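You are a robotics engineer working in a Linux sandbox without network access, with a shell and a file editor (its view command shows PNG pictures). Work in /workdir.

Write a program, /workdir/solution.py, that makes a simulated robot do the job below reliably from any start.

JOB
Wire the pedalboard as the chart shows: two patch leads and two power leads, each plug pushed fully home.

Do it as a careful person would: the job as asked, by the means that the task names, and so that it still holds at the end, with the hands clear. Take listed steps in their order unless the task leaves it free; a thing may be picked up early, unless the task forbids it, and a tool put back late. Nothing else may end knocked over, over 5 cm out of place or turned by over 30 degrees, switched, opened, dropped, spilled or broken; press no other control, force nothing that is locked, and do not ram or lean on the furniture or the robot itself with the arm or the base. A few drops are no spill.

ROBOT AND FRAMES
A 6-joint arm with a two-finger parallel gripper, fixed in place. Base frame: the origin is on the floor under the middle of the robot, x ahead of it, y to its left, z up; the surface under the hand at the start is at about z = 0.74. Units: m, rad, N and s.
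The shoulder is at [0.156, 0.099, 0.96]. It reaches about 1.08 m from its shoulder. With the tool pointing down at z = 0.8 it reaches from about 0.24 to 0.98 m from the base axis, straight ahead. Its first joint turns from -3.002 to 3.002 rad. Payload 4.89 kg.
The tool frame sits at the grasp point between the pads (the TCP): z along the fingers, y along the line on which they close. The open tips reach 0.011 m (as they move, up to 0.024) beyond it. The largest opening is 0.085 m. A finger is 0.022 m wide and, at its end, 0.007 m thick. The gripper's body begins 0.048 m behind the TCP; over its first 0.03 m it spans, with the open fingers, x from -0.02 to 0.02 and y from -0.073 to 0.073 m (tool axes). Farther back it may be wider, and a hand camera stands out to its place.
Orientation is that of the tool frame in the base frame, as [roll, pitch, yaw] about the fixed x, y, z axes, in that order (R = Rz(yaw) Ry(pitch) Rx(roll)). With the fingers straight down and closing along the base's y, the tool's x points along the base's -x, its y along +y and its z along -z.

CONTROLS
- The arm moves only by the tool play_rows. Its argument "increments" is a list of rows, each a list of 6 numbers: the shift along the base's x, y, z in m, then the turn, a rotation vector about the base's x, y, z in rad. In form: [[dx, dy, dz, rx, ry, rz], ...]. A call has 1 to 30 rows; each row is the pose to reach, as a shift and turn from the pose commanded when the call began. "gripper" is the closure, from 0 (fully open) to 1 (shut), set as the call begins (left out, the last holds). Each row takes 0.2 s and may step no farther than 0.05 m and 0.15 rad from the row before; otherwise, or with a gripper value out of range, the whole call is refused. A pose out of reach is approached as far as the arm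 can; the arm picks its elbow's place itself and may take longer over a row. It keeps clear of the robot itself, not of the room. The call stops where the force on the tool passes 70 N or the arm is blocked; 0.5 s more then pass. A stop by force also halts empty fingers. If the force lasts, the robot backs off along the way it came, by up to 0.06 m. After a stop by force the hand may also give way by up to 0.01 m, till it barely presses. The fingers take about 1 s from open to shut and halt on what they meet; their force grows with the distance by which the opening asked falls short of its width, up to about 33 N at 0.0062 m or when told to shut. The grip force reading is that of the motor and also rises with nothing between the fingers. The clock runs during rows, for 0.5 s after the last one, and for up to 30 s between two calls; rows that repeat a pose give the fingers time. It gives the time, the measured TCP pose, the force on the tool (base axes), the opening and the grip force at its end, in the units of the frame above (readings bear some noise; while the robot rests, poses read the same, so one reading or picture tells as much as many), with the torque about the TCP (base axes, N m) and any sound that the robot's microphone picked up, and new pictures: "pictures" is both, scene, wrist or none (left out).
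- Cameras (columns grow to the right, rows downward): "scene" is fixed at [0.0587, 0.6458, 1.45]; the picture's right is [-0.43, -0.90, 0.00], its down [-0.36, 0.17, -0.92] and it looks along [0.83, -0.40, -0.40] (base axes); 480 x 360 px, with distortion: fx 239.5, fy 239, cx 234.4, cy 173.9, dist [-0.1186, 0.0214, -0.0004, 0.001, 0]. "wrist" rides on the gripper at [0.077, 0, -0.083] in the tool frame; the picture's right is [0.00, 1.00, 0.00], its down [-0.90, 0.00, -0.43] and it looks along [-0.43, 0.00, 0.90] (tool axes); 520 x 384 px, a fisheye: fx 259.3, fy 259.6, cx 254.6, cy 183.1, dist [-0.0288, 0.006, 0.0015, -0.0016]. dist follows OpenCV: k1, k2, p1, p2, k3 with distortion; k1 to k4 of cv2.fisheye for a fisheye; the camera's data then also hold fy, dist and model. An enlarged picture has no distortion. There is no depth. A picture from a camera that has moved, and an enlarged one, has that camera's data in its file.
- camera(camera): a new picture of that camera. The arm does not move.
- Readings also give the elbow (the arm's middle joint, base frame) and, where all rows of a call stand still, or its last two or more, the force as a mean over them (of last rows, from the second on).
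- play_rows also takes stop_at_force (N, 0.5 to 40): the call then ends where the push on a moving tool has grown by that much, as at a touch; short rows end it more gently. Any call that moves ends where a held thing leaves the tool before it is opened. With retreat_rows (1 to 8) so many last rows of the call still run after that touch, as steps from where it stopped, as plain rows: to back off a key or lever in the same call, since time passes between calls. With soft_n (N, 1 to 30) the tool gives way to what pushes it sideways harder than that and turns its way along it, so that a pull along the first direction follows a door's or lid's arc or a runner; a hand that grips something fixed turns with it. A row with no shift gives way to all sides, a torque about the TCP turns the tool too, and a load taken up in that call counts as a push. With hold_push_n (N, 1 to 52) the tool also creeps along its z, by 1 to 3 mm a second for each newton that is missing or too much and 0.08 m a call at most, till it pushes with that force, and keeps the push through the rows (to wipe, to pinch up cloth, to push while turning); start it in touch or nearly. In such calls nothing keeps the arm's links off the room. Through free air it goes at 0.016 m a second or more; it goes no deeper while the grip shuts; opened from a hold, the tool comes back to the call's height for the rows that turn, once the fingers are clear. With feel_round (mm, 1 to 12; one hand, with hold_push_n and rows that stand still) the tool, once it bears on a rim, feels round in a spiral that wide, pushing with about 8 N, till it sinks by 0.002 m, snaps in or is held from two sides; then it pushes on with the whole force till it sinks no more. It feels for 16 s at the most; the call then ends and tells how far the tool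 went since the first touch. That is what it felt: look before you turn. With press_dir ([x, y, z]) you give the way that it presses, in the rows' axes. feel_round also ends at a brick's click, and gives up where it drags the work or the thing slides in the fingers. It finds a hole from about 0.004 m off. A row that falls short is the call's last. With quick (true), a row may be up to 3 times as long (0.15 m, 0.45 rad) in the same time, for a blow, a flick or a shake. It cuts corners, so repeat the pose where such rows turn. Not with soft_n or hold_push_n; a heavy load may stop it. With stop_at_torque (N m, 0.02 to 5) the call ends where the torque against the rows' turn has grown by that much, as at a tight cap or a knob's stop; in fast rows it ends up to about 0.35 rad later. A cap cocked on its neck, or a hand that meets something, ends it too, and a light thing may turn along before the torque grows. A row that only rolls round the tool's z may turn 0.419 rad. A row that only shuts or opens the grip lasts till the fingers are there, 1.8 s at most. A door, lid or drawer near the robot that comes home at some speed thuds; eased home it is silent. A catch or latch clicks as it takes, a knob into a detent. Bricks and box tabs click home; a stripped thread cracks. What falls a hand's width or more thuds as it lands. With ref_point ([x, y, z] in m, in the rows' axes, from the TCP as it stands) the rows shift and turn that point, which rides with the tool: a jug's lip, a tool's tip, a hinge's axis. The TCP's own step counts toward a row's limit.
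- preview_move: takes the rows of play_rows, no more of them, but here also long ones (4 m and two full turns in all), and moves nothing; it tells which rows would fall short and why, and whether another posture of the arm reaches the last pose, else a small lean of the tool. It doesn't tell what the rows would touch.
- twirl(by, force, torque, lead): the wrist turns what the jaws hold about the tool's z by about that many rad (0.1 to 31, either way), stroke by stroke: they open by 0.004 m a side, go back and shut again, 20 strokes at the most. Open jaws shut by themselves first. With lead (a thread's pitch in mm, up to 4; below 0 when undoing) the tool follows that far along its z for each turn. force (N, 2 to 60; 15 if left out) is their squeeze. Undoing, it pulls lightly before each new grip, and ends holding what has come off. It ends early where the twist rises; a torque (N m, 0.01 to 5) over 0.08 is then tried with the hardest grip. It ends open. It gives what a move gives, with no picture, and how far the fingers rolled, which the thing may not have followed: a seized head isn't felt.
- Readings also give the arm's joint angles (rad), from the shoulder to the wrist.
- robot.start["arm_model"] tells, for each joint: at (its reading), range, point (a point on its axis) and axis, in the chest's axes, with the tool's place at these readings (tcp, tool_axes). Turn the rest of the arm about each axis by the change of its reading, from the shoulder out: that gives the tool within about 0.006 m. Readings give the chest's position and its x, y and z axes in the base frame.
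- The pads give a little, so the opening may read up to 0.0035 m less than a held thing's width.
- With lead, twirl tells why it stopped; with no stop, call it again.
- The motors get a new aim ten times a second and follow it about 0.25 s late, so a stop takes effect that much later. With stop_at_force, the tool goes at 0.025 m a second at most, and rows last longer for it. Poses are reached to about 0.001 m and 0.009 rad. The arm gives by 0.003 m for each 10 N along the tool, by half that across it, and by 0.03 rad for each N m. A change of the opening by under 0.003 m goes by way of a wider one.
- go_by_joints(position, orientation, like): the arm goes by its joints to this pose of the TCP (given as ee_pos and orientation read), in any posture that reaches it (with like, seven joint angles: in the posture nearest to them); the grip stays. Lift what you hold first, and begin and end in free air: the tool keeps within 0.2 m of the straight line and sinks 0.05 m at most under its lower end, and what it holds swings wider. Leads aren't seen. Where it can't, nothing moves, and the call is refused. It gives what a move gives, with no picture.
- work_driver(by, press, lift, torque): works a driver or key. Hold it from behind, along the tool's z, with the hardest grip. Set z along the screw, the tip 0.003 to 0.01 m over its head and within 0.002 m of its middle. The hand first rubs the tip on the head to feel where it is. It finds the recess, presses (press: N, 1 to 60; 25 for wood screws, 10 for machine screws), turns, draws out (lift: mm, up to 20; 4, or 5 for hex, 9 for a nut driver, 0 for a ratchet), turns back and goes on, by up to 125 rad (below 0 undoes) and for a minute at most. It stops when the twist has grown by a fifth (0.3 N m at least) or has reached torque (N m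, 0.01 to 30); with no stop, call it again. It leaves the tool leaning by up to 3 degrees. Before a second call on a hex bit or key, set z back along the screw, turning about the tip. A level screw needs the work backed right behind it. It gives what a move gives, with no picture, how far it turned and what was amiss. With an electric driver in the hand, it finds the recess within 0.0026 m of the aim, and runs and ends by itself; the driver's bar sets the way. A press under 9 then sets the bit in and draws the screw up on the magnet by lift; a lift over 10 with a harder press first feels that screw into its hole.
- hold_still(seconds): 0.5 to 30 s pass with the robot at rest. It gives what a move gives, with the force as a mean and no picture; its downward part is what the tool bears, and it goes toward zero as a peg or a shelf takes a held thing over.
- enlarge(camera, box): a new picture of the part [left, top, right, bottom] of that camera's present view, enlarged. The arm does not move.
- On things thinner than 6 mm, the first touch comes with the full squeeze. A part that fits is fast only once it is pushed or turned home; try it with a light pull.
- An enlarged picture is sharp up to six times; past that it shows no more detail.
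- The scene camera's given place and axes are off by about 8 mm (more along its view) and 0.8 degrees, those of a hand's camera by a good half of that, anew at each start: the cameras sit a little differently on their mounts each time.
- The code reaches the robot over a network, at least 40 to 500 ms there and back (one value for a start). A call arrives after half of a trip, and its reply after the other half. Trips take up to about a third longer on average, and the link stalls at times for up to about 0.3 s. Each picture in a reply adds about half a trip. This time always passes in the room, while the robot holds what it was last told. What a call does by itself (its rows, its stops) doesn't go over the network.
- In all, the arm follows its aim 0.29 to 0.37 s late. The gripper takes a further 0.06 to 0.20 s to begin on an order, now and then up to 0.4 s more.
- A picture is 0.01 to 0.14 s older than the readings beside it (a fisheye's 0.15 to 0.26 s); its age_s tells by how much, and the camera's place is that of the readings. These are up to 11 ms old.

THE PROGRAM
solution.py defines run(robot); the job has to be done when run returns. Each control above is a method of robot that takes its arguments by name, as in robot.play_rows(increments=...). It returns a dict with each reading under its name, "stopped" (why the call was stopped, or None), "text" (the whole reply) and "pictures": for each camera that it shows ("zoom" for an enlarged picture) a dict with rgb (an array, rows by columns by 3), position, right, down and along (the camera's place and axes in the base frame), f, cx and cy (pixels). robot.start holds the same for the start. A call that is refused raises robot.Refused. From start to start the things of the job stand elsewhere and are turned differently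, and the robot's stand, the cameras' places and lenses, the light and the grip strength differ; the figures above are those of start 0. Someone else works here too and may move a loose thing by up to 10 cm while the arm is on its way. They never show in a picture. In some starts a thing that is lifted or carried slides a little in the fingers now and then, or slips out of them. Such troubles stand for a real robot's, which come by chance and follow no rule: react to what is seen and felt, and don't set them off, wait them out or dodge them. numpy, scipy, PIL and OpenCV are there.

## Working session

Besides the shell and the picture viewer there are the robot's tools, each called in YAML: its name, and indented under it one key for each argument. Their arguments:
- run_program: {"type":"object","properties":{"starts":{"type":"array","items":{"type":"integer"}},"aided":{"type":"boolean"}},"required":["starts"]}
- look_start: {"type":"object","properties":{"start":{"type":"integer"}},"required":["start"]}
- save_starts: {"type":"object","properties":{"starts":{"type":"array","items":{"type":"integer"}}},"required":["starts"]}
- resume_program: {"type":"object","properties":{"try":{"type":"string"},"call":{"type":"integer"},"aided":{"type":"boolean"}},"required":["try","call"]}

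Start 0 reads:
t: 0.0
ee_pos: [0.5288, -0.269, 1.094]
orientation: [3.142, 0.0, -3.142]
force: [0.8, -0.3, 0.3]
moment: [0.02, 0.01, 0.02]
grip_width: 0.0852
grasp_force: 0.0
joint angles: [-0.771, 0.082, 0.0, 1.611, 1.693, 1.571, -0.771]
elbow: [0.0904, -0.019, 1.3806]
chest position: [0.0, 0.0001, 0.96]
chest axes: [[1.0, -0.0002, 0.0], [0.0002, 1.0, 0.0], [0.0, 0.0, 1.0]]
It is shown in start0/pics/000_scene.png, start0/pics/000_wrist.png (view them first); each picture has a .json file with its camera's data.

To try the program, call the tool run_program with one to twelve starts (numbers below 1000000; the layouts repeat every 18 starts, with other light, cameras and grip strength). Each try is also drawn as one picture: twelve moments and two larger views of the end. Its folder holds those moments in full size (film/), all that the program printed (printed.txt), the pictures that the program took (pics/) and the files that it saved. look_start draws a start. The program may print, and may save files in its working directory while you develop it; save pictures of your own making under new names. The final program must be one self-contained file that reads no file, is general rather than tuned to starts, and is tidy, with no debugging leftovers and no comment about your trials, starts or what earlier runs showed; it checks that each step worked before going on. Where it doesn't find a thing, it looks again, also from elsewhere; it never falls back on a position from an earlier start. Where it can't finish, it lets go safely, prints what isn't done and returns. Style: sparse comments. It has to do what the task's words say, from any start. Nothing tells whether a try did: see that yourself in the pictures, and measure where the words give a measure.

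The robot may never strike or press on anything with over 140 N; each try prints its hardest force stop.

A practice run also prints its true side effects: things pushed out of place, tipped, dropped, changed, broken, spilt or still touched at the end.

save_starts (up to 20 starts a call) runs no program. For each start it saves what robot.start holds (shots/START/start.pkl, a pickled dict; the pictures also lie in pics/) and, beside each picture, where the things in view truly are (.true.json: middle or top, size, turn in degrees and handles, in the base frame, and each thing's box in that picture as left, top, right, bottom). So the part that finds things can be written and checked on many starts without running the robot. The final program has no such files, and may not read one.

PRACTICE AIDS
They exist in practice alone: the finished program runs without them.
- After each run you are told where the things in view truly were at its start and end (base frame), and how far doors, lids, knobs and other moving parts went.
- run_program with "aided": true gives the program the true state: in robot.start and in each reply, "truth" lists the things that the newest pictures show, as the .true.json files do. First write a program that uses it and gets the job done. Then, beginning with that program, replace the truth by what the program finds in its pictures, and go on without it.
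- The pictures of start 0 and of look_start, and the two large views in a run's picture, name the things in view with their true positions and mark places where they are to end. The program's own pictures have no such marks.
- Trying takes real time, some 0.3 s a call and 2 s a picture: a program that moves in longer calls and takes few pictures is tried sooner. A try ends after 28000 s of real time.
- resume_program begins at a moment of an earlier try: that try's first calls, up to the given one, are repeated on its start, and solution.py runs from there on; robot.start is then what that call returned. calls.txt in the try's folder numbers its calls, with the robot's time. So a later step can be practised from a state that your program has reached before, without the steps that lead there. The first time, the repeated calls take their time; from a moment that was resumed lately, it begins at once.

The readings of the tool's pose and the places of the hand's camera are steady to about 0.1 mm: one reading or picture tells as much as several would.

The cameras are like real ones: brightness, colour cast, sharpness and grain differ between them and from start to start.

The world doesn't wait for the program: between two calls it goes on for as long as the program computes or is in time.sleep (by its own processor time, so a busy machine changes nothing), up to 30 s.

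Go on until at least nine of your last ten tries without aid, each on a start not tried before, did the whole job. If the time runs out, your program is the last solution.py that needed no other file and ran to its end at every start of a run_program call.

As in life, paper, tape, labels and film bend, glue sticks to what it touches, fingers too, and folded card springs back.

```bash
cd /workdir; ls -laR . | head -50; cat start0/pics/*.json; nproc; free -g
```

```text
.:
total 16
drwxr-xr-x  4 agent agent 4096 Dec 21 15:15 .
drwxr-xr-x 22 root  root  4096 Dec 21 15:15 ..
drwxr-xr-x  2 agent agent 4096 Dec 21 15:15 pics
drwxr-xr-x  3 agent agent 4096 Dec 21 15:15 start0

./pics:
total 8
drwxr-xr-x 2 agent agent 4096 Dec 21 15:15 .
drwxr-xr-x 4 agent agent 4096 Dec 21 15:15 ..

./start0:
total 12
drwxr-xr-x 3 agent agent 4096 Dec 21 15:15 .
drwxr-xr-x 4 agent agent 4096 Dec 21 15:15 ..
drwxr-xr-x 2 agent agent 4096 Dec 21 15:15 pics

./start0/pics:
total 512
drwxr-xr-x 2 agent agent   4096 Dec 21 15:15 .
drwxr-xr-x 3 agent agent   4096 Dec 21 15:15 ..
-rw-r--r-- 1 agent agent    274 Jan  1  1970 000_scene.json
-rw-r--r-- 1 agent agent 231525 Jan  1  1970 000_scene.png
-rw-r--r-- 1 agent agent    271 Jan  1  1970 000_wrist.json
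-rw-r--r-- 1 agent agent 271539 Jan  1  1970 000_wrist.png
{"position": [0.0587, 0.6458, 1.45], "right": [-0.4343, -0.9007, 0.0], "down": [-0.3607, 0.1739, -0.9163], "along": [0.8254, -0.398, -0.4004], "f": 239.5, "cx": 234.4, "cy": 173.9, "fy": 239.0, "dist": [-0.1186, 0.0214, -0.0004, 0.001, 0], "model": "radial", "age_s": 0.087}{"position": [0.452, -0.2685, 1.1777], "right": [0.0004, 1.0, 0.0008], "down": [0.9024, -0.0008, 0.4308], "along": [0.4308, 0.0006, -0.9024], "f": 259.3, "cx": 254.6, "cy": 183.1, "fy": 259.6, "dist": [-0.0288, 0.006, 0.0015, -0.0016], "model": "fisheye", "age_s": 0.228}2
               total        used        free      shared  buff/cache   available
Mem:               3           0           3           0           0           3
Swap:              0           0           0
```

View /workdir/start0/pics/000_scene.png

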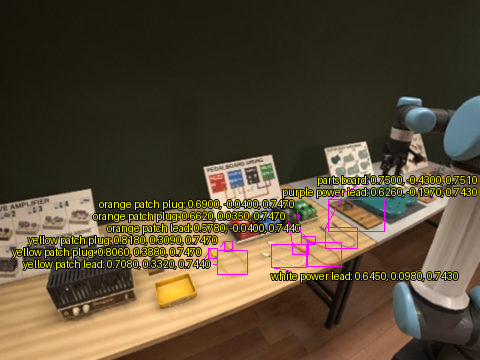

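View /workdir/start0/pics/000_wrist.png

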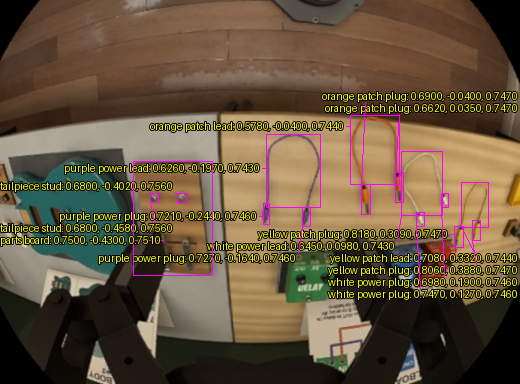

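save_starts:
  starts: [0,1,2,3,4,5,6,7,8,9,10,11,12,13,14,15,16,17]

```text
shots/0: start.pkl, pics/000_scene.true.json, pics/000_wrist.true.json
shots/1: start.pkl, pics/000_scene.true.json, pics/000_wrist.true.json
shots/2: start.pkl, pics/000_scene.true.json, pics/000_wrist.true.json
shots/3: start.pkl, pics/000_scene.true.json, pics/000_wrist.true.json
shots/4: start.pkl, pics/000_scene.true.json, pics/000_wrist.true.json
shots/5: start.pkl, pics/000_scene.true.json, pics/000_wrist.true.json
shots/6: start.pkl, pics/000_scene.true.json, pics/000_wrist.true.json
shots/7: start.pkl, pics/000_scene.true.json, pics/000_wrist.true.json
shots/8: start.pkl, pics/000_scene.true.json, pics/000_wrist.true.json
shots/9: start.pkl, pics/000_scene.true.json, pics/000_wrist.true.json
shots/10: start.pkl, pics/000_scene.true.json, pics/000_wrist.true.json
shots/11: start.pkl, pics/000_scene.true.json, pics/000_wrist.true.json
shots/12: start.pkl, pics/000_scene.true.json, pics/000_wrist.true.json
shots/13: start.pkl, pics/000_scene.true.json, pics/000_wrist.true.json
shots/14: start.pkl, pics/000_scene.true.json, pics/000_wrist.true.json
shots/15: start.pkl, pics/000_scene.true.json, pics/000_wrist.true.json
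shots/16: start.pkl, pics/000_scene.true.json, pics/000_wrist.true.json
shots/17: start.pkl, pics/000_scene.true.json, pics/000_wrist.true.json
```

```bash
cd /workdir; ls -R . | head -80; python3 -V; python3 -c "import cv2,scipy,numpy;print(cv2.__version__,scipy.__version__,numpy.__version__)"; pip list 2>/dev/null
```

```text
.:
pics
shots
start0

./pics:

./shots:
0
1
10
11
12
13
14
15
16
17
2
3
4
5
6
7
8
9

./shots/0:
pics
start.pkl

./shots/0/pics:
000_scene.json
000_scene.png
000_scene.true.json
000_wrist.json
000_wrist.png
000_wrist.true.json

./shots/1:
pics
start.pkl

./shots/1/pics:
000_scene.json
000_scene.png
000_scene.true.json
000_wrist.json
000_wrist.png
000_wrist.true.json

./shots/10:
pics
start.pkl

./shots/10/pics:
000_scene.json
000_scene.png
000_scene.true.json
000_wrist.json
000_wrist.png
000_wrist.true.json

./shots/11:
pics
start.pkl

./shots/11/pics:
000_scene.json
000_scene.png
000_scene.true.json
000_wrist.json
000_wrist.png
000_wrist.true.json

./shots/12:
pics
start.pkl

./shots/12/pics:
Python 3.13.15
4.12.0 1.16.1 2.3.5
```

```bash
cd /workdir; cat shots/0/pics/000_wrist.true.json; echo; cat shots/0/pics/000_scene.true.json; echo; python3 -c "
import pickle
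d=pickle.load(open('shots/0/start.pkl','rb'))
for k,v in d.items():
    if k=='pictures':
        for c,p in v.items(): print(c,{a:(b if a!='rgb' else b.shape) for a,b in p.items()})
    else: print(k,':',v)
"
```

```text
{"time_s": 0.0, "things": [{"name": "yellow patch lead", "centre": [0.708, 0.332, 0.744], "corners": [[0.784, 0.303, 0.747], [0.771, 0.382, 0.747], [0.669, 0.364, 0.742], [0.666, 0.298, 0.742]], "top_z": 0.747, "box": [461, 182, 488, 227]}, {"name": "yellow patch plug", "centre": [0.806, 0.388, 0.747], "size": [0.013, 0.013, 0.073], "yaw": -81.0, "tilt": 90, "foot_top_z": [0.74, 0.753], "box": [472, 220, 480, 240]}, {"name": "yellow patch plug", "centre": [0.818, 0.309, 0.747], "size": [0.013, 0.013, 0.073], "yaw": -81.0, "tilt": 90, "foot_top_z": [0.74, 0.753], "box": [454, 226, 463, 247]}, {"name": "white power lead", "centre": [0.645, 0.098, 0.743], "corners": [[0.731, 0.114, 0.746], [0.682, 0.177, 0.746], [0.587, 0.1, 0.742], [0.624, 0.043, 0.742]], "top_z": 0.746, "box": [401, 151, 442, 215]}, {"name": "white power plug", "centre": [0.698, 0.19, 0.746], "size": [0.011, 0.011, 0.045], "yaw": -52.0, "tilt": 90, "foot_top_z": [0.74, 0.751], "box": [441, 193, 448, 207]}, {"name": "white power plug", "centre": [0.747, 0.127, 0.746], "size": [0.011, 0.011, 0.045], "yaw": -52.0, "tilt": 90, "foot_top_z": [0.74, 0.751], "box": [416, 212, 424, 226]}, {"name": "orange patch lead", "centre": [0.578, -0.04, 0.744], "corners": [[0.658, -0.052, 0.747], [0.63, 0.023, 0.747], [0.533, -0.016, 0.742], [0.543, -0.081, 0.743]], "top_z": 0.747, "box": [350, 115, 399, 184]}, {"name": "orange patch plug", "centre": [0.662, 0.035, 0.747], "size": [0.013, 0.013, 0.073], "yaw": -69.0, "tilt": 90, "foot_top_z": [0.74, 0.753], "box": [395, 172, 403, 202]}, {"name": "orange patch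 plug", "centre": [0.69, -0.04, 0.747], "size": [0.013, 0.013, 0.073], "yaw": -69.0, "tilt": 90, "foot_top_z": [0.74, 0.753], "box": [361, 184, 370, 214]}, {"name": "purple power lead", "centre": [0.626, -0.197, 0.743], "corners": [[0.707, -0.162, 0.746], [0.578, -0.167, 0.742], [0.582, -0.234, 0.742], [0.701, -0.242, 0.746]], "top_z": 0.746, "box": [266, 134, 320, 207]}, {"name": "purple power plug", "centre": [0.727, -0.164, 0.746], "size": [0.011, 0.011, 0.045], "yaw": -94.0, "tilt": 90, "foot_top_z": [0.74, 0.751], "box": [302, 207, 310, 226]}, {"name": "purple power plug", "centre": [0.721, -0.244, 0.746], "size": [0.011, 0.011, 0.045], "yaw": -94.0, "tilt": 90, "foot_top_z": [0.74, 0.751], "box": [263, 203, 269, 224]}, {"name": "tailpiece stud", "centre": [0.68, -0.402, 0.756], "size": [0.013, 0.013, 0.022], "yaw": -90.0, "tilt": 0, "foot_top_z": [0.745, 0.767], "box": [177, 193, 186, 203]}, {"name": "tailpiece stud", "centre": [0.68, -0.458, 0.756], "size": [0.013, 0.013, 0.022], "yaw": -90.0, "tilt": 0, "foot_top_z": [0.745, 0.767], "box": [150, 193, 158, 202]}, {"name": "parts board", "centre": [0.75, -0.43, 0.751], "size": [0.13, 0.27, 0.023], "yaw": -90.0, "tilt": 0, "foot_top_z": [0.74, 0.763], "box": [133, 161, 212, 275]}]}
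{"time_s": 0.0, "things": [{"name": "yellow patch lead", "centre": [0.708, 0.332, 0.744], "corners": [[0.784, 0.303, 0.747], [0.771, 0.382, 0.747], [0.669, 0.364, 0.742], [0.666, 0.298, 0.742]], "top_z": 0.747, "box": [217, 250, 247, 274]}, {"name": "yellow patch plug", "centre": [0.806, 0.388, 0.747], "size": [0.013, 0.013, 0.073], "yaw": -81.0, "tilt": 90, "foot_top_z": [0.74, 0.753], "box": [208, 248, 217, 258]}, {"name": "yellow patch plug", "centre": [0.818, 0.309, 0.747], "size": [0.013, 0.013, 0.073], "yaw": -81.0, "tilt": 90, "foot_top_z": [0.74, 0.753], "box": [224, 241, 232, 251]}, {"name": "white power lead", "centre": [0.645, 0.098, 0.743], "corners": [[0.731, 0.114, 0.746], [0.682, 0.177, 0.746], [0.587, 0.1, 0.742], [0.624, 0.043, 0.742]], "top_z": 0.746, "box": [271, 244, 306, 267]}, {"name": "white power plug", "centre": [0.698, 0.19, 0.746], "size": [0.011, 0.011, 0.045], "yaw": -52.0, "tilt": 90, "foot_top_z": [0.74, 0.751]}, {"name": "white power plug", "centre": [0.747, 0.127, 0.746], "size": [0.011, 0.011, 0.045], "yaw": -52.0, "tilt": 90, "foot_top_z": [0.74, 0.751]}, {"name": "orange patch lead", "centre": [0.578, -0.04, 0.744], "corners": [[0.658, -0.052, 0.747], [0.63, 0.023, 0.747], [0.533, -0.016, 0.742], [0.543, -0.081, 0.743]], "top_z": 0.747, "box": [307, 242, 341, 266]}, {"name": "orange patch plug", "centre": [0.662, 0.035, 0.747], "size": [0.013, 0.013, 0.073], "yaw": -69.0, "tilt": 90, "foot_top_z": [0.74, 0.753], "box": [292, 244, 308, 254]}, {"name": "orange patch plug", "centre": [0.69, -0.04, 0.747], "size": [0.013, 0.013, 0.073], "yaw": -69.0, "tilt": 90, "foot_top_z": [0.74, 0.753], "box": [301, 236, 315, 244]}, {"name": "purple power lead", "centre": [0.626, -0.197, 0.743], "corners": [[0.707, -0.162, 0.746], [0.578, -0.167, 0.742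], [0.582, -0.234, 0.742], [0.701, -0.242, 0.746]], "top_z": 0.746, "box": [325, 227, 357, 248]}, {"name": "purple power plug", "centre": [0.727, -0.164, 0.746], "size": [0.011, 0.011, 0.045], "yaw": -94.0, "tilt": 90, "foot_top_z": [0.74, 0.751]}, {"name": "purple power plug", "centre": [0.721, -0.244, 0.746], "size": [0.011, 0.011, 0.045], "yaw": -94.0, "tilt": 90, "foot_top_z": [0.74, 0.751]}, {"name": "tailpiece stud", "centre": [0.68, -0.402, 0.756], "size": [0.013, 0.013, 0.022], "yaw": -90.0, "tilt": 0, "foot_top_z": [0.745, 0.767]}, {"name": "tailpiece stud", "centre": [0.68, -0.458, 0.756], "size": [0.013, 0.013, 0.022], "yaw": -90.0, "tilt": 0, "foot_top_z": [0.745, 0.767]}, {"name": "parts board", "centre": [0.75, -0.43, 0.751], "size": [0.13, 0.27, 0.023], "yaw": -90.0, "tilt": 0, "foot_top_z": [0.74, 0.763], "box": [328, 199, 384, 231]}]}
stopped : None
text : t: 0.0
ee_pos: [0.5288, -0.269, 1.094]
orientation: [3.142, 0.0, -3.142]
force: [0.8, -0.3, 0.3]
moment: [0.02, 0.01, 0.02]
grip_width: 0.0852
grasp_force: 0.0
joint angles: [-0.771, 0.082, 0.0, 1.611, 1.693, 1.571, -0.771]
elbow: [0.0904, -0.019, 1.3806]
chest position: [0.0, 0.0001, 0.96]
chest axes: [[1.0, -0.0002, 0.0], [0.0002, 1.0, 0.0], [0.0, 0.0, 1.0]]
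t : 0.0
ee_pos : [0.5288, -0.269, 1.094]
orientation : [3.142, 0.0, -3.142]
force : [0.8, -0.3, 0.3]
moment : [0.02, 0.01, 0.02]
grip_width : 0.0852
grasp_force : 0.0
joint angles : [-0.771, 0.082, 0.0, 1.611, 1.693, 1.571, -0.771]
elbow : [0.0904, -0.019, 1.3806]
chest position : [0.0, 0.0001, 0.96]
chest axes : [[1.0, -0.0002, 0.0], [0.0002, 1.0, 0.0], [0.0, 0.0, 1.0]]
scene {'position': array([0.0587, 0.6458, 1.45  ]), 'right': array([-0.4343, -0.9007,  0.    ]), 'down': array([-0.3607,  0.1739, -0.9163]), 'along': array([ 0.8254, -0.398 , -0.4004]), 'f': 239.5, 'cx': 234.4, 'cy': 173.9, 'fy': 239.0, 'dist': array([-0.1186,  0.0214, -0.0004,  0.001 ,  0.    ]), 'model': 'radial', 'age_s': 0.087, 'rgb': (360, 480, 3)}
wrist {'position': array([ 0.452 , -0.2685,  1.1777]), 'right': array([4.e-04, 1.e+00, 8.e-04]), 'down': array([ 9.024e-01, -8.000e-04,  4.308e-01]), 'along': array([ 4.308e-01,  6.000e-04, -9.024e-01]), 'f': 259.3, 'cx': 254.6, 'cy': 183.1, 'fy': 259.6, 'dist': array([-0.0288,  0.006 ,  0.0015, -0.0016]), 'model': 'fisheye', 'age_s': 0.228, 'rgb': (384, 520, 3)}
arm_model : {'at': [-0.77109, 0.08186, 0.0, 1.61076, 1.69262, 1.5708, -0.77091], 'range': [[-2.96706, 2.96706], [-1.65806, 1.95477], [0.0, 0.0], [0.03491, 2.86234], [-1.15192, 4.76475], [-2.96706, 2.96706], [-3.05433, 3.05433]], 'point': [[0.06, 0.0, 0.0], [0.1562, 0.099, 0.0], [0.1562, 0.099, 0.0], [0.0898, -0.0192, 0.4236], [0.3688, -0.2904, 0.3759], [0.4574, -0.1993, 0.3759], [0.5291, -0.269, 0.2759]], 'axis': [[0.0, 0.0, 1.0], [0.6969, 0.7172, 0.0], [0.0, 0.0, 0.0], [0.6969, 0.7172, 0.0], [-0.6969, -0.7172, 0.0], [-0.7172, 0.6969, 0.0], [0.0, 0.0, -1.0]], 'slides': [False, False, False, False, False, False, False], 'tcp': [0.5291, -0.269, 0.1339], 'tool_axes': [[-1.0, 0.0002, 0.0], [0.0002, 1.0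, 0.0], [0.0, 0.0, -1.0]]}
```

```bash
cd /workdir; mkdir -p v; python3 -c "
import cv2,numpy as np
for c in ['scene','wrist']:
  for part in range(2):
    ims=[cv2.imread(f'shots/{i}/pics/000_{c}.png') for i in range(part*9,part*9+9)]
    h=max(i.shape[0] for i in ims); w=max(i.shape[1] for i in ims)
    ims=[cv2.copyMakeBorder(i,0,h-i.shape[0],0,w-i.shape[1],0) for i in ims]
    cv2.imwrite(f'v/{c}{part}.png',np.vstack([np.hstack(ims[r*3:r*3+3]) for r in range(3)]))
"
```

```text
(no output)
```

View /workdir/v/scene0.png

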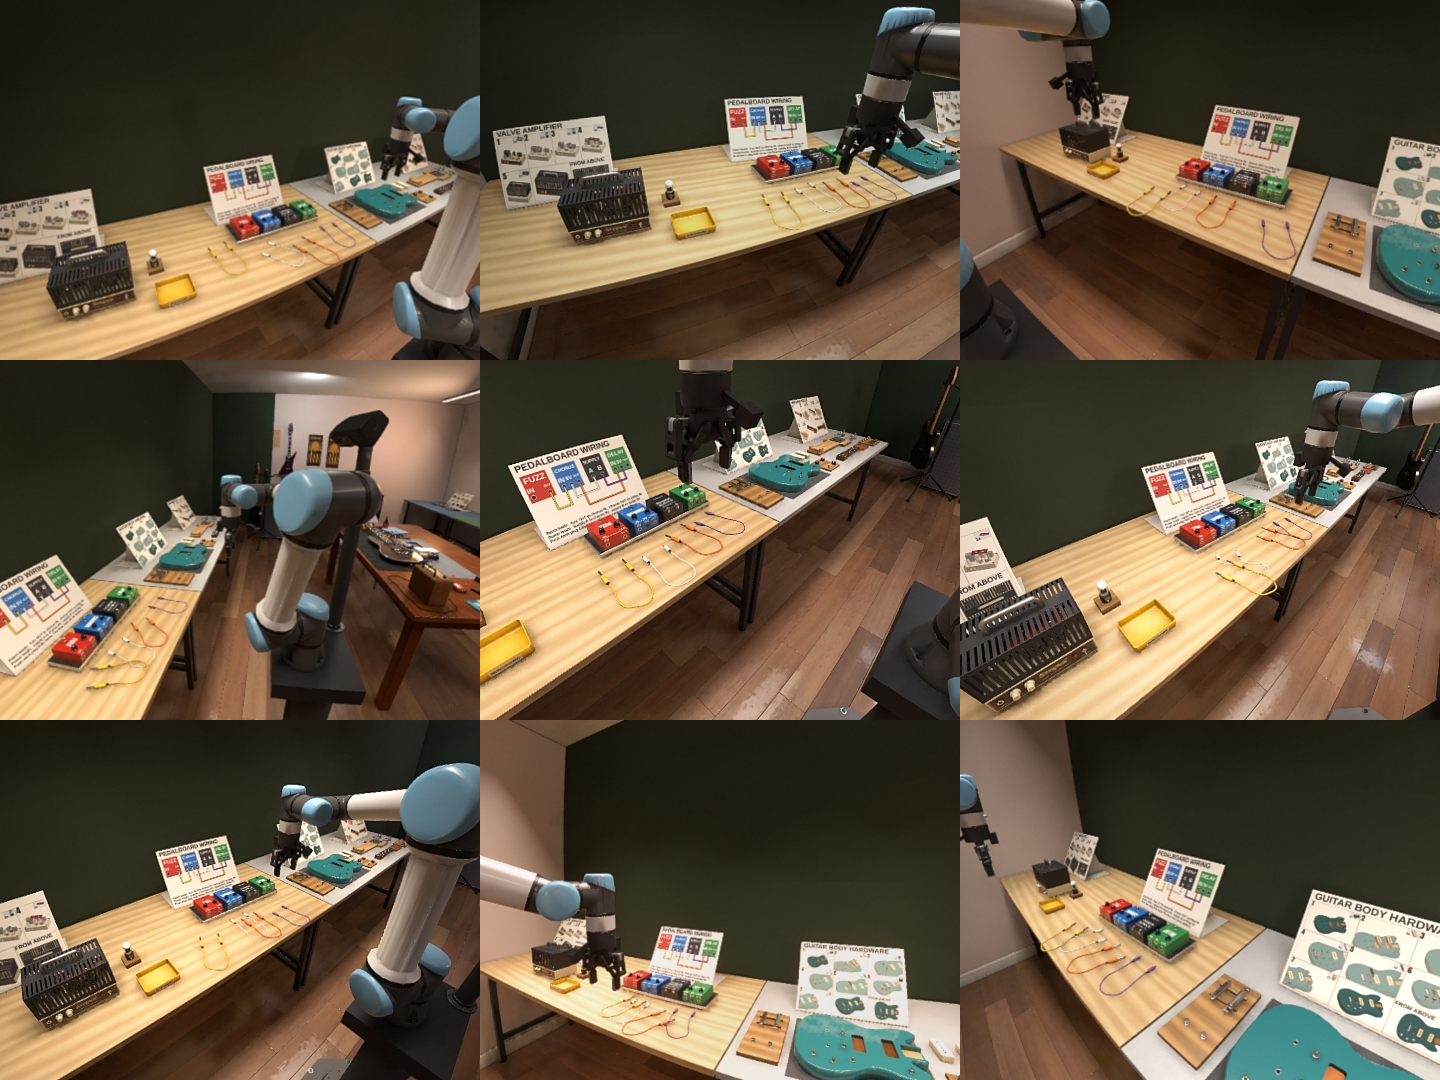

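View /workdir/v/wrist0.png

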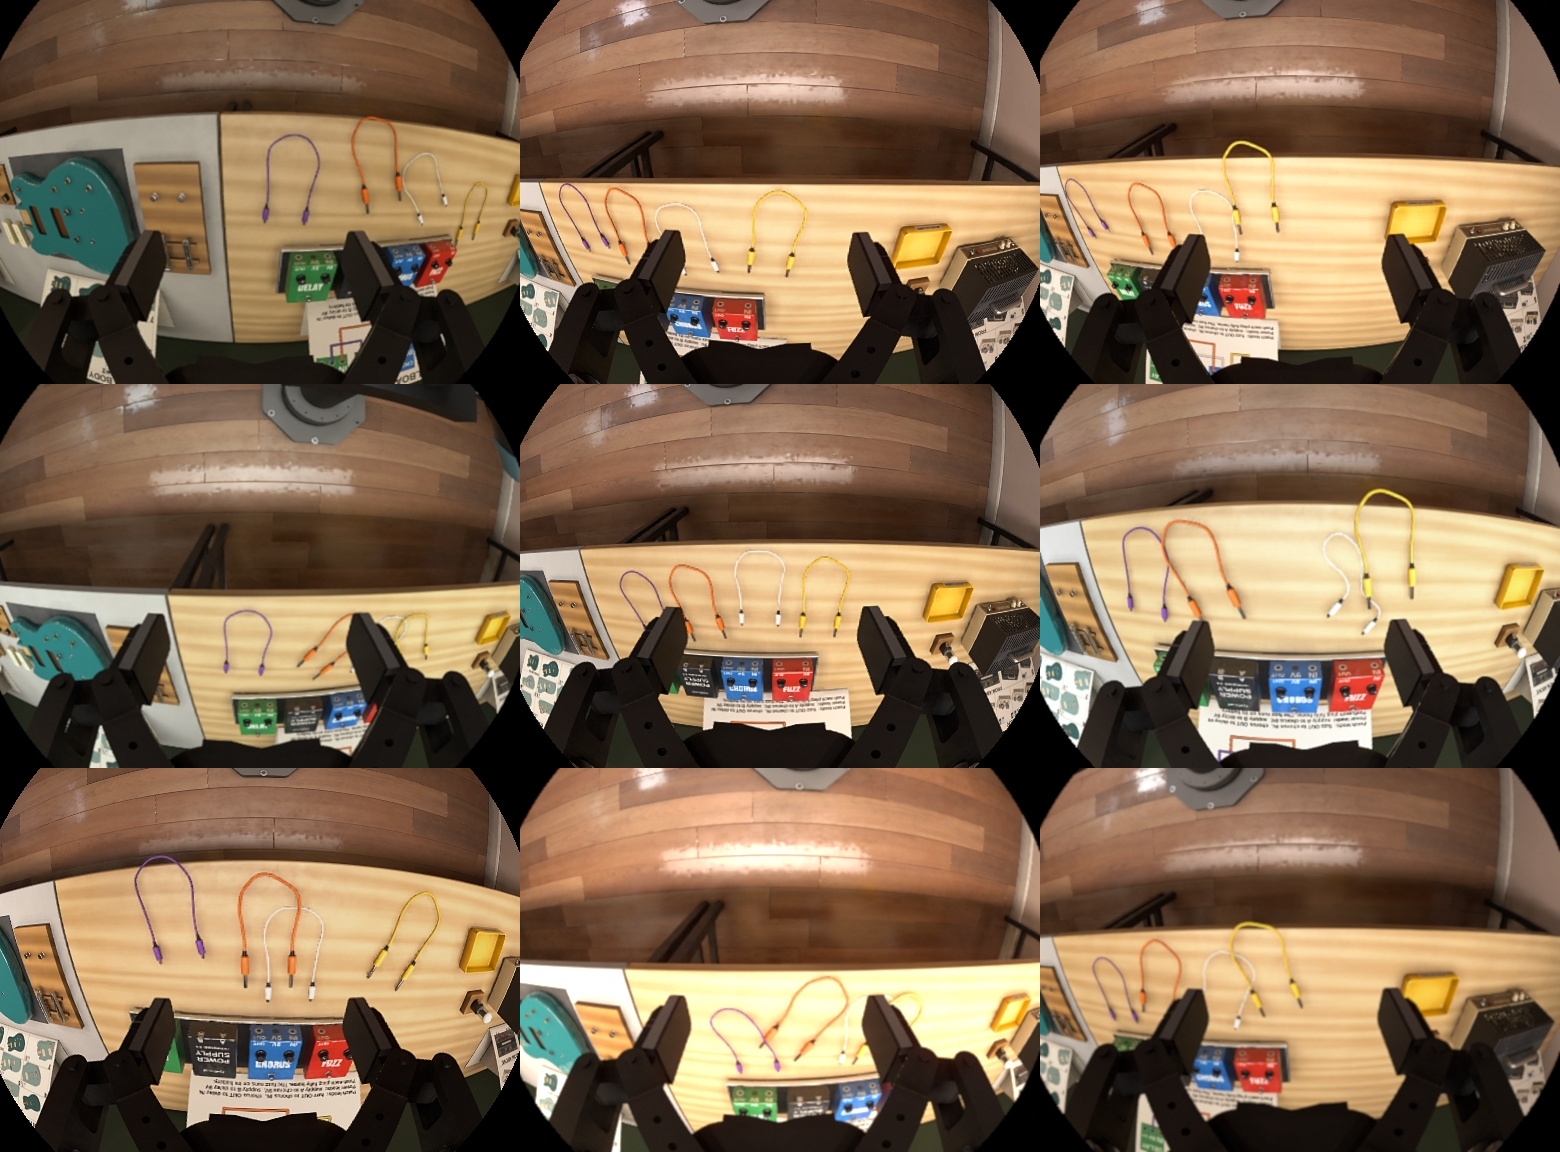

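View /workdir/v/wrist1.png

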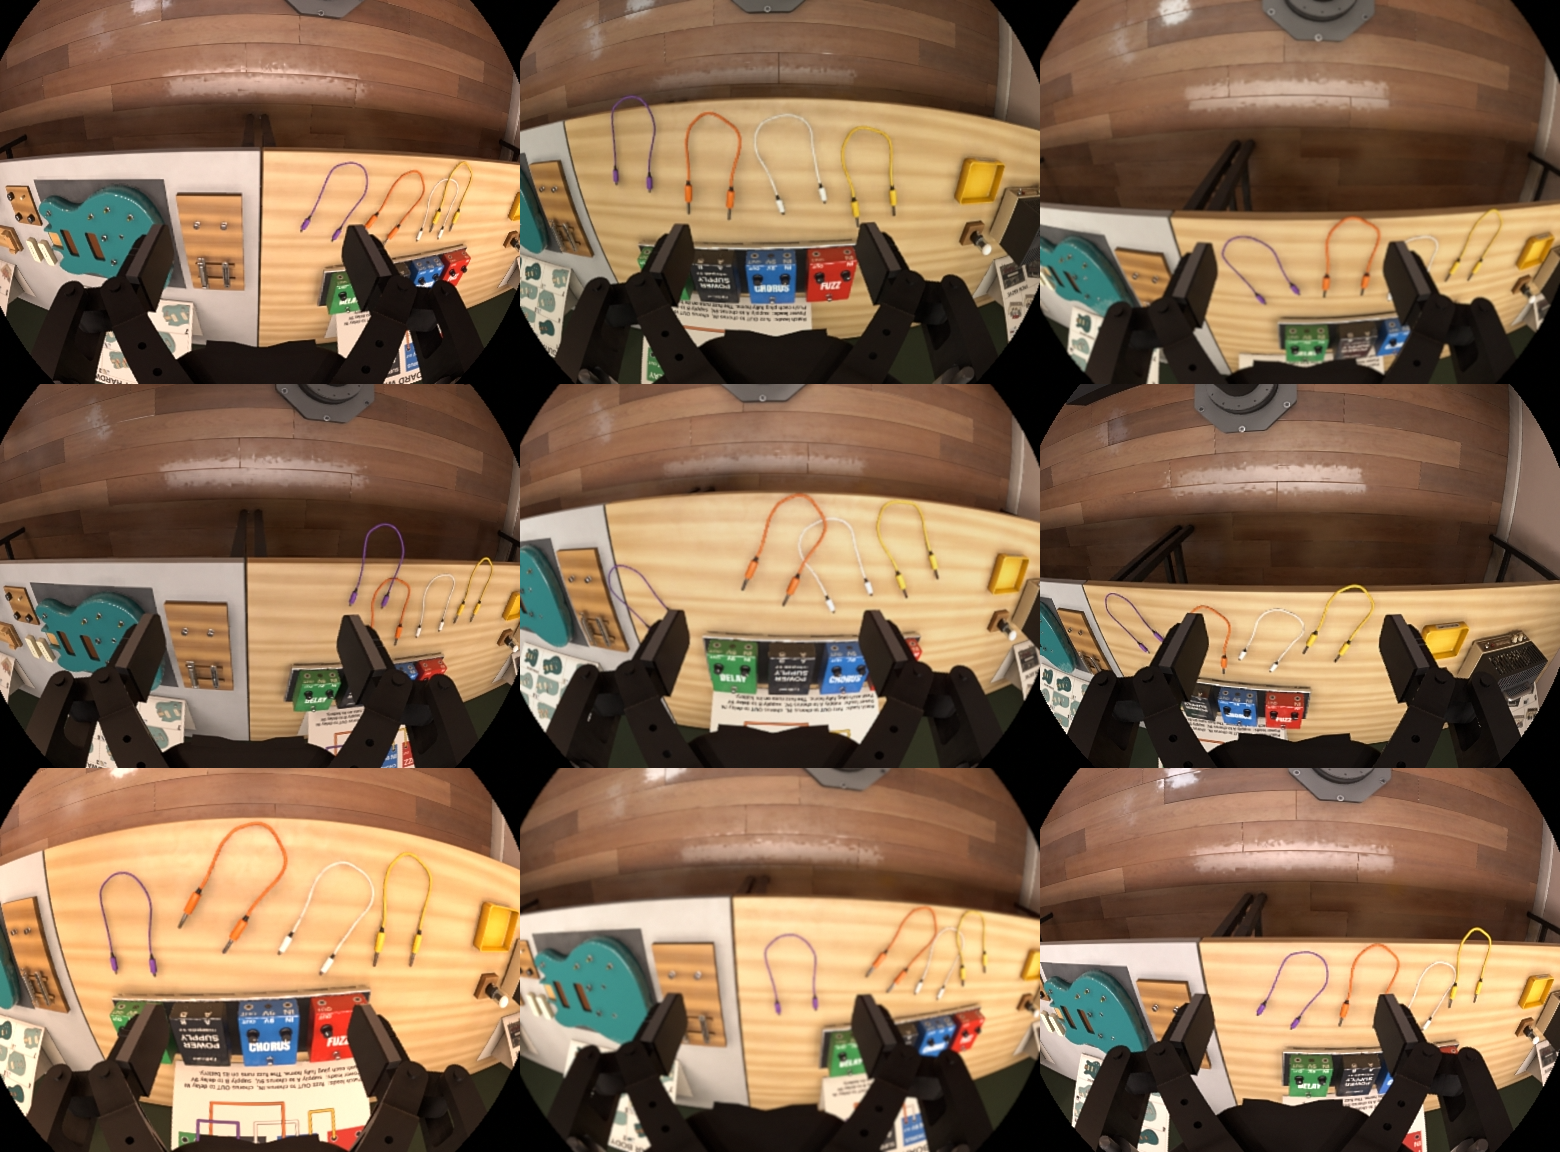

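```bash
cd /workdir; python3 -c "
import json,pickle
for i in range(18):
    d=pickle.load(open(f'shots/{i}/start.pkl','rb'))
    T={}
    for c in ['scene','wrist']:
        for t in json.load(open(f'shots/{i}/pics/000_{c}.true.json'))['things']:
            T[(t['name'],tuple(t['centre']))]=t
    print(i,d['ee_pos'],d['orientation'],d['chest position'],d['arm_model']['point'][1], 'f',d['pictures']['wrist']['f'],d['pictures']['wrist']['rgb'].shape)
    print('   ',' | '.join(f\"{k[0][0]} {k[1][0]:.3f} {k[1][1]:.3f} {k[1][2]:.3f} {t.get('yaw')}\" for k,t in T.items() if 'plug' in k[0]))
    print('   ',[(k[0],k[1]) for k in T if 'plug' not in k[0] and 'lead' not in k[0]][:4])
"
```

```text
0 [0.5288, -0.269, 1.094] [3.142, 0.0, -3.142] [0.0, 0.0001, 0.96] [0.1562, 0.099, 0.0] f 259.3 (384, 520, 3)
    y 0.806 0.388 0.747 -81.0 | y 0.818 0.309 0.747 -81.0 | w 0.698 0.190 0.746 -52.0 | w 0.747 0.127 0.746 -52.0 | o 0.662 0.035 0.747 -69.0 | o 0.690 -0.040 0.747 -69.0 | p 0.727 -0.164 0.746 -94.0 | p 0.721 -0.244 0.746 -94.0
    [('tailpiece stud', (0.68, -0.402, 0.756)), ('tailpiece stud', (0.68, -0.458, 0.756)), ('parts board', (0.75, -0.43, 0.751))]
1 [0.5215, 0.2051, 1.047] [-3.141, 0.0, 3.141] [-0.0, -0.0001, 0.9602] [0.0394, 0.1365, 0.0] f 259.3 (384, 520, 3)
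    y 0.809 0.241 0.747 -99.0 | y 0.797 0.162 0.747 -99.0 | w 0.816 0.086 0.746 -77.0 | o 0.799 -0.056 0.747 -87.0 | o 0.803 -0.136 0.747 -87.0 | p 0.777 -0.185 0.746 -75.0 | p 0.798 -0.262 0.746 -75.0
    []
2 [0.5485, 0.2191, 1.1006] [-3.142, 0.0, 3.141] [0.0002, 0.0001, 0.9602] [0.0368, 0.136, 0.0] f 259.3 (384, 520, 3)
    y 0.755 0.180 0.747 -85.0 | y 0.762 0.100 0.747 -85.0 | w 0.861 0.085 0.746 -98.0 | o 0.837 -0.071 0.747 -85.0 | o 0.844 -0.150 0.747 -85.0 | p 0.801 -0.285 0.746 -66.0 | p 0.833 -0.358 0.746 -66.0
    []
3 [0.3502, -0.254, 1.0672] [3.141, 0.0, 3.141] [-0.0001, -0.0001, 0.9601] [0.1812, 0.0659, 0.0] f 259.3 (384, 520, 3)
    y 0.715 0.199 0.747 -63.0 | y 0.751 0.129 0.747 -65.0 | w 0.752 0.060 0.746 -99.0 | o 0.737 -0.095 0.747 -127.0 | o 0.686 -0.141 0.747 -122.0 | p 0.724 -0.241 0.746 -96.0 | p 0.715 -0.321 0.746 -96.0
    []
4 [0.5343, 0.1975, 1.1152] [3.142, 0.0, 3.141] [0.0001, -0.0002, 0.96] [0.042, 0.1368, 0.0] f 259.3 (384, 520, 3)
    y 0.821 0.337 0.747 -92.0 | y 0.818 0.257 0.747 -92.0 | w 0.801 0.204 0.746 -92.0 | w 0.798 0.124 0.746 -92.0 | o 0.825 0.075 0.747 -80.0 | o 0.839 -0.003 0.747 -80.0
    []
5 [0.6349, -0.0166, 1.0198] [3.141, 0.0, 3.141] [0.0002, -0.0002, 0.96] [0.096, 0.1332, 0.0] f 259.3 (384, 520, 3)
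    y 0.754 0.181 0.747 -77.0 | y 0.772 0.103 0.747 -77.0 | w 0.846 0.117 0.746 -122.0 | w 0.803 0.049 0.746 -122.0 | o 0.790 -0.116 0.747 -73.0 | o 0.815 -0.191 0.747 -74.0 | p 0.821 -0.263 0.746 -104.0 | p 0.801 -0.340 0.746 -104.0
    [('pedalboard', (0.98, -0.075, 0.781))]
6 [0.5722, -0.0385, 1.0458] [-3.141, 0.0, -3.142] [0.0, -0.0001, 0.9599] [0.1059, 0.1301, 0.0] f 259.3 (384, 520, 3)
    y 0.730 0.257 0.747 -113.0 | y 0.699 0.184 0.747 -113.0 | w 0.759 0.063 0.746 -90.0 | w 0.759 -0.017 0.746 -90.0 | o 0.711 0.022 0.747 -89.0 | o 0.712 -0.058 0.747 -89.0 | p 0.669 -0.131 0.746 -82.0 | p 0.680 -0.210 0.746 -82.0
    [('pedalboard', (0.888, -0.062, 0.781))]
7 [0.5015, -0.1041, 1.0099] [-3.141, 0.0, -3.141] [0.0002, 0.0001, 0.96] [0.13, 0.1189, 0.0] f 259.3 (384, 520, 3)
    y 0.847 0.151 0.747 -104.0 | y 0.826 0.073 0.747 -104.0 | w 0.835 0.035 0.746 -90.0 | o 0.806 -0.046 0.747 -120.0 | o 0.766 -0.115 0.747 -120.0 | p 0.852 -0.099 0.746 -83.0 | p 0.862 -0.179 0.746 -83.0
    []
8 [0.4493, 0.3482, 1.0682] [3.141, 0.0, -3.141] [0.0001, 0.0, 0.96] [-0.0025, 0.123, 0.0] f 259.3 (384, 520, 3)
    y 0.660 0.353 0.747 -73.0 | y 0.684 0.277 0.747 -73.0 | w 0.737 0.227 0.746 -110.0 | w 0.712 0.151 0.746 -109.0 | o 0.716 0.082 0.747 -108.0 | o 0.692 0.005 0.747 -108.0 | p 0.744 -0.042 0.746 -88.0 | p 0.747 -0.122 0.746 -88.0
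    []
9 [0.555, -0.2894, 1.0997] [3.141, 0.0, 3.141] [0.0001, 0.0001, 0.96] [0.1555, 0.0996, 0.0] f 259.3 (384, 520, 3)
    y 0.800 0.246 0.747 -94.0 | y 0.794 0.167 0.747 -95.0 | w 0.839 0.210 0.746 -92.0 | w 0.836 0.130 0.746 -92.0 | o 0.830 0.035 0.747 -117.0 | o 0.794 -0.036 0.747 -117.0 | p 0.816 -0.109 0.746 -112.0 | p 0.786 -0.184 0.746 -112.0
    []
10 [0.5602, 0.0181, 1.0635] [3.142, 0.0, -3.141] [-0.0, 0.0001, 0.96] [0.0921, 0.1342, 0.0] f 259.3 (384, 520, 3)
    y 0.716 0.252 0.747 -73.0 | y 0.739 0.175 0.747 -73.0 | w 0.697 0.105 0.746 -73.0 | w 0.720 0.029 0.746 -73.0 | o 0.716 -0.064 0.747 -99.0 | o 0.704 -0.143 0.747 -99.0 | p 0.672 -0.221 0.746 -102.0 | p 0.656 -0.299 0.746 -102.0
    [('pedalboard', (0.882, -0.044, 0.781))]
11 [0.4272, -0.0971, 1.0116] [3.142, 0.0, 3.142] [0.0002, 0.0, 0.9601] [0.1401, 0.1124, 0.0] f 259.3 (384, 520, 3)
    y 0.742 0.333 0.747 -100.0 | y 0.728 0.255 0.747 -100.0 | w 0.776 0.189 0.746 -85.0 | w 0.783 0.109 0.746 -85.0 | o 0.736 0.040 0.747 -91.0 | o 0.735 -0.040 0.747 -91.0 | p 0.744 -0.101 0.746 -65.0 | p 0.778 -0.174 0.746 -65.0
    []
12 [0.4592, -0.3126, 1.0879] [3.141, 0.0, 3.142] [0.0, 0.0001, 0.9599] [0.1708, 0.0823, 0.0] f 259.3 (384, 520, 3)
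    y 0.723 0.320 0.747 -94.0 | y 0.718 0.241 0.747 -94.0 | w 0.755 0.186 0.746 -83.0 | w 0.765 0.106 0.746 -83.0 | o 0.767 0.040 0.747 -84.0 | o 0.776 -0.039 0.747 -84.0 | p 0.664 -0.029 0.746 -97.0 | p 0.653 -0.109 0.746 -99.0
    [('tailpiece stud', (0.73, -0.402, 0.756))]
13 [0.5455, 0.0468, 1.0652] [-3.141, 0.0, -3.141] [0.0, -0.0, 0.96] [0.085, 0.1357, 0.0] f 259.3 (384, 520, 3)
    y 0.652 0.363 0.747 -58.0 | y 0.694 0.295 0.747 -58.0 | w 0.698 0.223 0.746 -63.0 | w 0.735 0.151 0.746 -63.0 | o 0.703 0.075 0.747 -112.0 | o 0.670 0.002 0.747 -114.0
    [('pedalboard', (0.884, 0.137, 0.781))]
14 [0.4007, 0.2149, 1.0818] [3.141, 0.002, -3.142] [-0.0002, 0.0001, 0.9599] [0.0294, 0.1346, 0.0] f 259.3 (384, 520, 3)
    y 0.732 0.326 0.747 -112.0 | y 0.703 0.251 0.747 -112.0 | w 0.783 0.170 0.746 -118.0 | w 0.745 0.100 0.746 -118.0 | o 0.784 0.049 0.747 -101.0 | o 0.768 -0.030 0.747 -101.0 | p 0.711 -0.109 0.746 -54.0 | p 0.757 -0.174 0.746 -54.0
    []
15 [0.6362, -0.0344, 1.0333] [-3.141, 0.0, -3.141] [-0.0001, 0.0001, 0.9603] [0.1, 0.1321, 0.0] f 259.3 (384, 520, 3)
    y 0.725 0.249 0.747 -91.0 | y 0.723 0.169 0.747 -91.0 | w 0.755 0.080 0.746 -117.0 | w 0.718 0.009 0.746 -117.0 | o 0.704 -0.068 0.747 -122.0 | o 0.661 -0.135 0.747 -122.0 | p 0.759 -0.211 0.746 -92.0 | p 0.757 -0.291 0.746 -92.0
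    [('pedalboard', (0.883, -0.068, 0.781))]
16 [0.554, -0.3044, 1.0962] [3.141, 0.0, -3.141] [0.0001, 0.0, 0.96] [0.1576, 0.0976, 0.0] f 259.3 (384, 520, 3)
    y 0.709 0.238 0.747 -63.0 | y 0.746 0.167 0.747 -63.0 | w 0.792 0.108 0.746 -101.0 | w 0.771 0.031 0.746 -102.0 | o 0.751 -0.033 0.747 -122.0 | o 0.709 -0.093 0.747 -121.0 | p 0.802 -0.213 0.746 -81.0 | p 0.814 -0.293 0.746 -81.0
    [('tailpiece stud', (0.73, -0.452, 0.756)), ('tailpiece stud', (0.73, -0.508, 0.756))]
17 [0.4765, -0.1921, 1.0748] [3.142, 0.0, -3.141] [0.0, 0.0002, 0.96] [0.1518, 0.103, 0.0] f 259.3 (384, 520, 3)
    y 0.699 0.251 0.747 -85.0 | y 0.706 0.172 0.747 -85.0 | w 0.787 0.125 0.746 -108.0 | o 0.749 -0.012 0.747 -98.0 | o 0.738 -0.091 0.747 -98.0 | p 0.764 -0.192 0.746 -118.0 | p 0.726 -0.262 0.746 -118.0
    []
```

```bash
cd /workdir; grep -h -o '{"name": "pedalboard"[^}]*}' shots/*/pics/*.true.json; cat shots/*/pics/*.true.json | grep -o '"name": "[^"]*"' | sort | uniq -c
cat > solution.py <<'EOF'
import numpy as np, pickle
from scipy.spatial.transform import Rotation as Rot

def run(robot):
    st = robot.start
    cur = dict(p=np.array(st['ee_pos']), R=Rot.from_euler('xyz', st['orientation']))
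    log = []
    def go(p, R, pictures=None, **kw):
        p = np.array(p, float)
        d = p - cur['p']; rv = (R * cur['R'].inv()).as_rotvec()
        n = int(max(1, np.ceil(np.linalg.norm(d) / 0.04), np.ceil(np.linalg.norm(rv) / 0.12)))
        rows = [list(np.r_[d, rv] * (i + 1) / n) for i in range(n)]
        rows += [rows[-1]] * 2
        r = robot.play_rows(increments=rows, **({'pictures': pictures} if pictures else {}), **kw)
        cur['p'], cur['R'] = p, R
        print(r['text']); log.append(r)
        return r
    D = Rot.from_euler('xyz', [np.pi, 0, np.pi])
    pb = [t for t in st['truth'] if t['name'] == 'pedalboard'][0]
    print(pb)
    c = np.array(pb['centre'])
    def tilt(a): return Rot.from_euler('y', -a, degrees=True) * D
    r = go([c[0] - 0.15, c[1], 1.0], tilt(20), 'wrist')
    print(r['truth'])
    r = robot.enlarge(camera='wrist', box=[140, 60, 380, 240]); log.append(r); print(r['text'])
    r = go([c[0] - 0.12, c[1], 0.95], tilt(60), 'wrist')
    r = robot.enlarge(camera='wrist', box=[140, 60, 380, 240]); log.append(r)
    for dy in [0.15, 0.05, -0.05, -0.15]:
        r = go([c[0] - 0.12, c[1] + dy, 0.81], tilt(20), 'wrist')
        r = robot.enlarge(camera='wrist', box=[170, 110, 340, 240]); log.append(r)
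    print(r['truth'])
    pickle.dump(log, open('log.pkl', 'wb'))
EOF
```

```text
{"name": "pedalboard", "centre": [0.882, -0.044, 0.781], "size": [0.48, 0.142, 0.083], "yaw": -89.0, "tilt": 0, "foot_top_z": [0.74, 0.823], "box": [157, 189, 266, 253]}
{"name": "pedalboard", "centre": [0.882, -0.044, 0.781], "size": [0.48, 0.142, 0.083], "yaw": -89.0, "tilt": 0, "foot_top_z": [0.74, 0.823], "box": [115, 236, 339, 302]}
{"name": "pedalboard", "centre": [0.884, 0.137, 0.781], "size": [0.48, 0.142, 0.083], "yaw": -92.0, "tilt": 0, "foot_top_z": [0.74, 0.823], "box": [89, 246, 182, 287]}
{"name": "pedalboard", "centre": [0.884, 0.137, 0.781], "size": [0.48, 0.142, 0.083], "yaw": -92.0, "tilt": 0, "foot_top_z": [0.74, 0.823], "box": [182, 243, 405, 310]}
{"name": "pedalboard", "centre": [0.883, -0.068, 0.781], "size": [0.48, 0.142, 0.083], "yaw": -87.0, "tilt": 0, "foot_top_z": [0.74, 0.823], "box": [109, 82, 213, 158]}
{"name": "pedalboard", "centre": [0.883, -0.068, 0.781], "size": [0.48, 0.142, 0.083], "yaw": -87.0, "tilt": 0, "foot_top_z": [0.74, 0.823], "box": [107, 217, 371, 294]}
{"name": "pedalboard", "centre": [0.98, -0.075, 0.781], "size": [0.48, 0.142, 0.083], "yaw": -91.0, "tilt": 0, "foot_top_z": [0.74, 0.823], "box": [213, 137, 307, 193]}
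{"name": "pedalboard", "centre": [0.98, -0.075, 0.781], "size": [0.48, 0.142, 0.083], "yaw": -91.0, "tilt": 0, "foot_top_z": [0.74, 0.823], "box": [110, 261, 348, 326]}
{"name": "pedalboard", "centre": [0.888, -0.062, 0.781], "size": [0.48, 0.142, 0.083], "yaw": -93.0, "tilt": 0, "foot_top_z": [0.74, 0.823], "box": [188, 155, 277, 204]}
{"name": "pedalboard", "centre": [0.888, -0.062, 0.781], "size": [0.48, 0.142, 0.083], "yaw": -93.0, "tilt": 0, "foot_top_z": [0.74, 0.823], "box": [127, 240, 358, 309]}
     36 "name": "orange patch lead"
     72 "name": "orange patch plug"
      2 "name": "parts board"
     10 "name": "pedalboard"
     36 "name": "purple power lead"
     64 "name": "purple power plug"
     10 "name": "tailpiece stud"
     36 "name": "white power lead"
     62 "name": "white power plug"
     36 "name": "yellow patch lead"
     72 "name": "yellow patch plug"
```

run_program:
  starts: [10]
  aided: true

```text
start 10: the program ran to its end; ended at 13 s after 12 calls; force stops 0; side effects: none; picture: runs/002_start10/film.png
truly, at the start (base frame, m): yellow patch lead middle [0.627, 0.183, 0.744]; yellow patch plug middle [0.716, 0.252, 0.747], turned -73.0 degrees; yellow patch plug middle [0.739, 0.175, 0.747], turned -73.0 degrees; white power lead middle [0.615, 0.038, 0.743]; white power plug middle [0.697, 0.105, 0.746], turned -73.0 degrees; white power plug middle [0.72, 0.029, 0.746], turned -73.0 degrees; orange patch lead middle [0.606, -0.087, 0.744]; orange patch plug middle [0.716, -0.064, 0.747], turned -99.0 degrees; orange patch plug middle [0.704, -0.143, 0.747], turned -99.0 degrees; purple power lead middle [0.568, -0.24, 0.743]; purple power plug middle [0.672, -0.221, 0.746], turned -102.0 degrees;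 purple power plug middle [0.656, -0.299, 0.746], turned -102.0 degrees; pedalboard middle [0.882, -0.044, 0.781], turned -89.0 degrees
truly, at the end (base frame, m): yellow patch lead middle [0.627, 0.183, 0.744]; yellow patch plug middle [0.716, 0.252, 0.747], turned -73.0 degrees; yellow patch plug middle [0.739, 0.175, 0.747], turned -73.0 degrees; white power lead middle [0.615, 0.038, 0.743]; white power plug middle [0.697, 0.105, 0.746], turned -73.0 degrees; white power plug middle [0.72, 0.029, 0.746], turned -73.0 degrees; orange patch lead middle [0.606, -0.087, 0.744]; orange patch plug middle [0.716, -0.064, 0.747], turned -99.0 degrees; orange patch plug middle [0.704, -0.143, 0.747], turned -99.0 degrees; purple power lead middle [0.568, -0.24, 0.743]; purple power plug middle [0.672, -0.221, 0.746], turned -102.0 degrees; purple power plug middle [0.656, -0.299, 0.746], turned -102.0 degrees; pedalboard middle [0.882, -0.044, 0.781], turned -89.0 degrees; bridge middle [0.815, -0.505, 0.769], turned -90.0 degrees; wiring chart middle [1.079, -0.107, 0.873], turned -91.0 degrees; parts board middle [0.75, -0.53, 0.751], turned -90.0 degrees
w patch lead', 'centre': [0.627, 0.183, 0.744], 'corners': [[0.706, 0.165, 0.747], [0.683, 0.242, 0.747], [0.584, 0.21, 0.742], [0.589, 0.145, 0.742]], 'top_z': 0.747}, {'name': 'yellow patch plug', 'centre': [0.716, 0.252, 0.747], 'size': [0.013, 0.013, 0.073], 'yaw': -73.0, 'tilt': 90, 'foot_top_z': [0.74, 0.753]}, {'name': 'yellow patch plug', 'centre': [0.739, 0.175, 0.747], 'size': [0.013, 0.013, 0.073], 'yaw': -73.0, 'tilt': 90, 'foot_top_z': [0.74, 0.753]}, {'name': 'white power lead', 'centre': [0.615, 0.038, 0.743], 'corners': [[0.701, 0.023, 0.746], [0.678, 0.099, 0.746], [0.561, 0.06, 0.742], [0.575, -0.006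, 0.742]], 'top_z': 0.746}, {'name': 'white power plug', 'centre': [0.697, 0.105, 0.746], 'size': [0.011, 0.011, 0.045], 'yaw': -73.0, 'tilt': 90, 'foot_top_z': [0.74, 0.751]}, {'name': 'white power plug', 'centre': [0.72, 0.029, 0.746], 'size': [0.011, 0.011, 0.045], 'yaw': -73.0, 'tilt': 90, 'foot_top_z': [0.74, 0.751]}, {'name': 'orange patch lead', 'centre': [0.606, -0.087, 0.744], 'corners': [[0.682, -0.059, 0.747], [0.578, -0.045, 0.742], [0.556, -0.106, 0.742], [0.67, -0.138, 0.747]], 'top_z': 0.747}, {'name': 'orange patch plug', 'centre': [0.716, -0.064, 0.747], 'size': [0.013, 0.013, 0.073], 'yaw': -99.0, 'tilt': 90, 'foot_top_z': [0.74, 0.753]}, {'name': 'orange patch plug', 'centre': [0.704, -0.143, 0.747], 'size': [0.013, 0.013, 0.073], 'yaw': -99.0, 'tilt': 90, 'foot_top_z': [0.74, 0.753]}, {'name': 'purple power lead', 'centre': [0.568, -0.24, 0.743], 'corners': [[0.652, -0.216, 0.746], [0.527, -0.202, 0.742], [0.519, -0.271, 0.742], [0.636, -0.295, 0.746]], 'top_z': 0.746}, {'name': 'purple power plug', 'centre': [0.672, -0.221, 0.746], 'size': [0.011, 0.011, 0.045], 'yaw': -102.0, 'tilt': 90, 'foot_top_z': [0.74, 0.751]}, {'name': 'purple power plug', 'centre': [0.656, -0.299, 0.746], 'size': [0.011, 0.011, 0.045], 'yaw': -102.0, 'tilt': 90, 'foot_top_z': [0.74, 0.751]}, {'name': 'pedalboard', 'centre': [0.882, -0.044, 0.781], 'size': [0.48, 0.142, 0.083], 'yaw': -89.0, 'tilt': 0, 'foot_top_z': [0.74, 0.823]}, {'name': 'bridge', 'centre': [0.815, -0.505, 0.769], 'size': [0.014, 0.087, 0.012], 'yaw': -90.0, 'tilt': 0, 'foot_top_z': [0.763, 0.775]}, {'name': 'wiring chart', 'centre': [1.079, -0.107, 0.873], 'size': [0.42, 0.193, 0.265], 'yaw': -91.0, 'tilt': 0, 'foot_top_z': [0.74, 1.005]}, {'name': 'parts board', 'centre': [0.75, -0.53, 0.751], 'size': [0.13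, 0.27, 0.023], 'yaw': -90.0, 'tilt': 0, 'foot_top_z': [0.74, 0.763]}]
```

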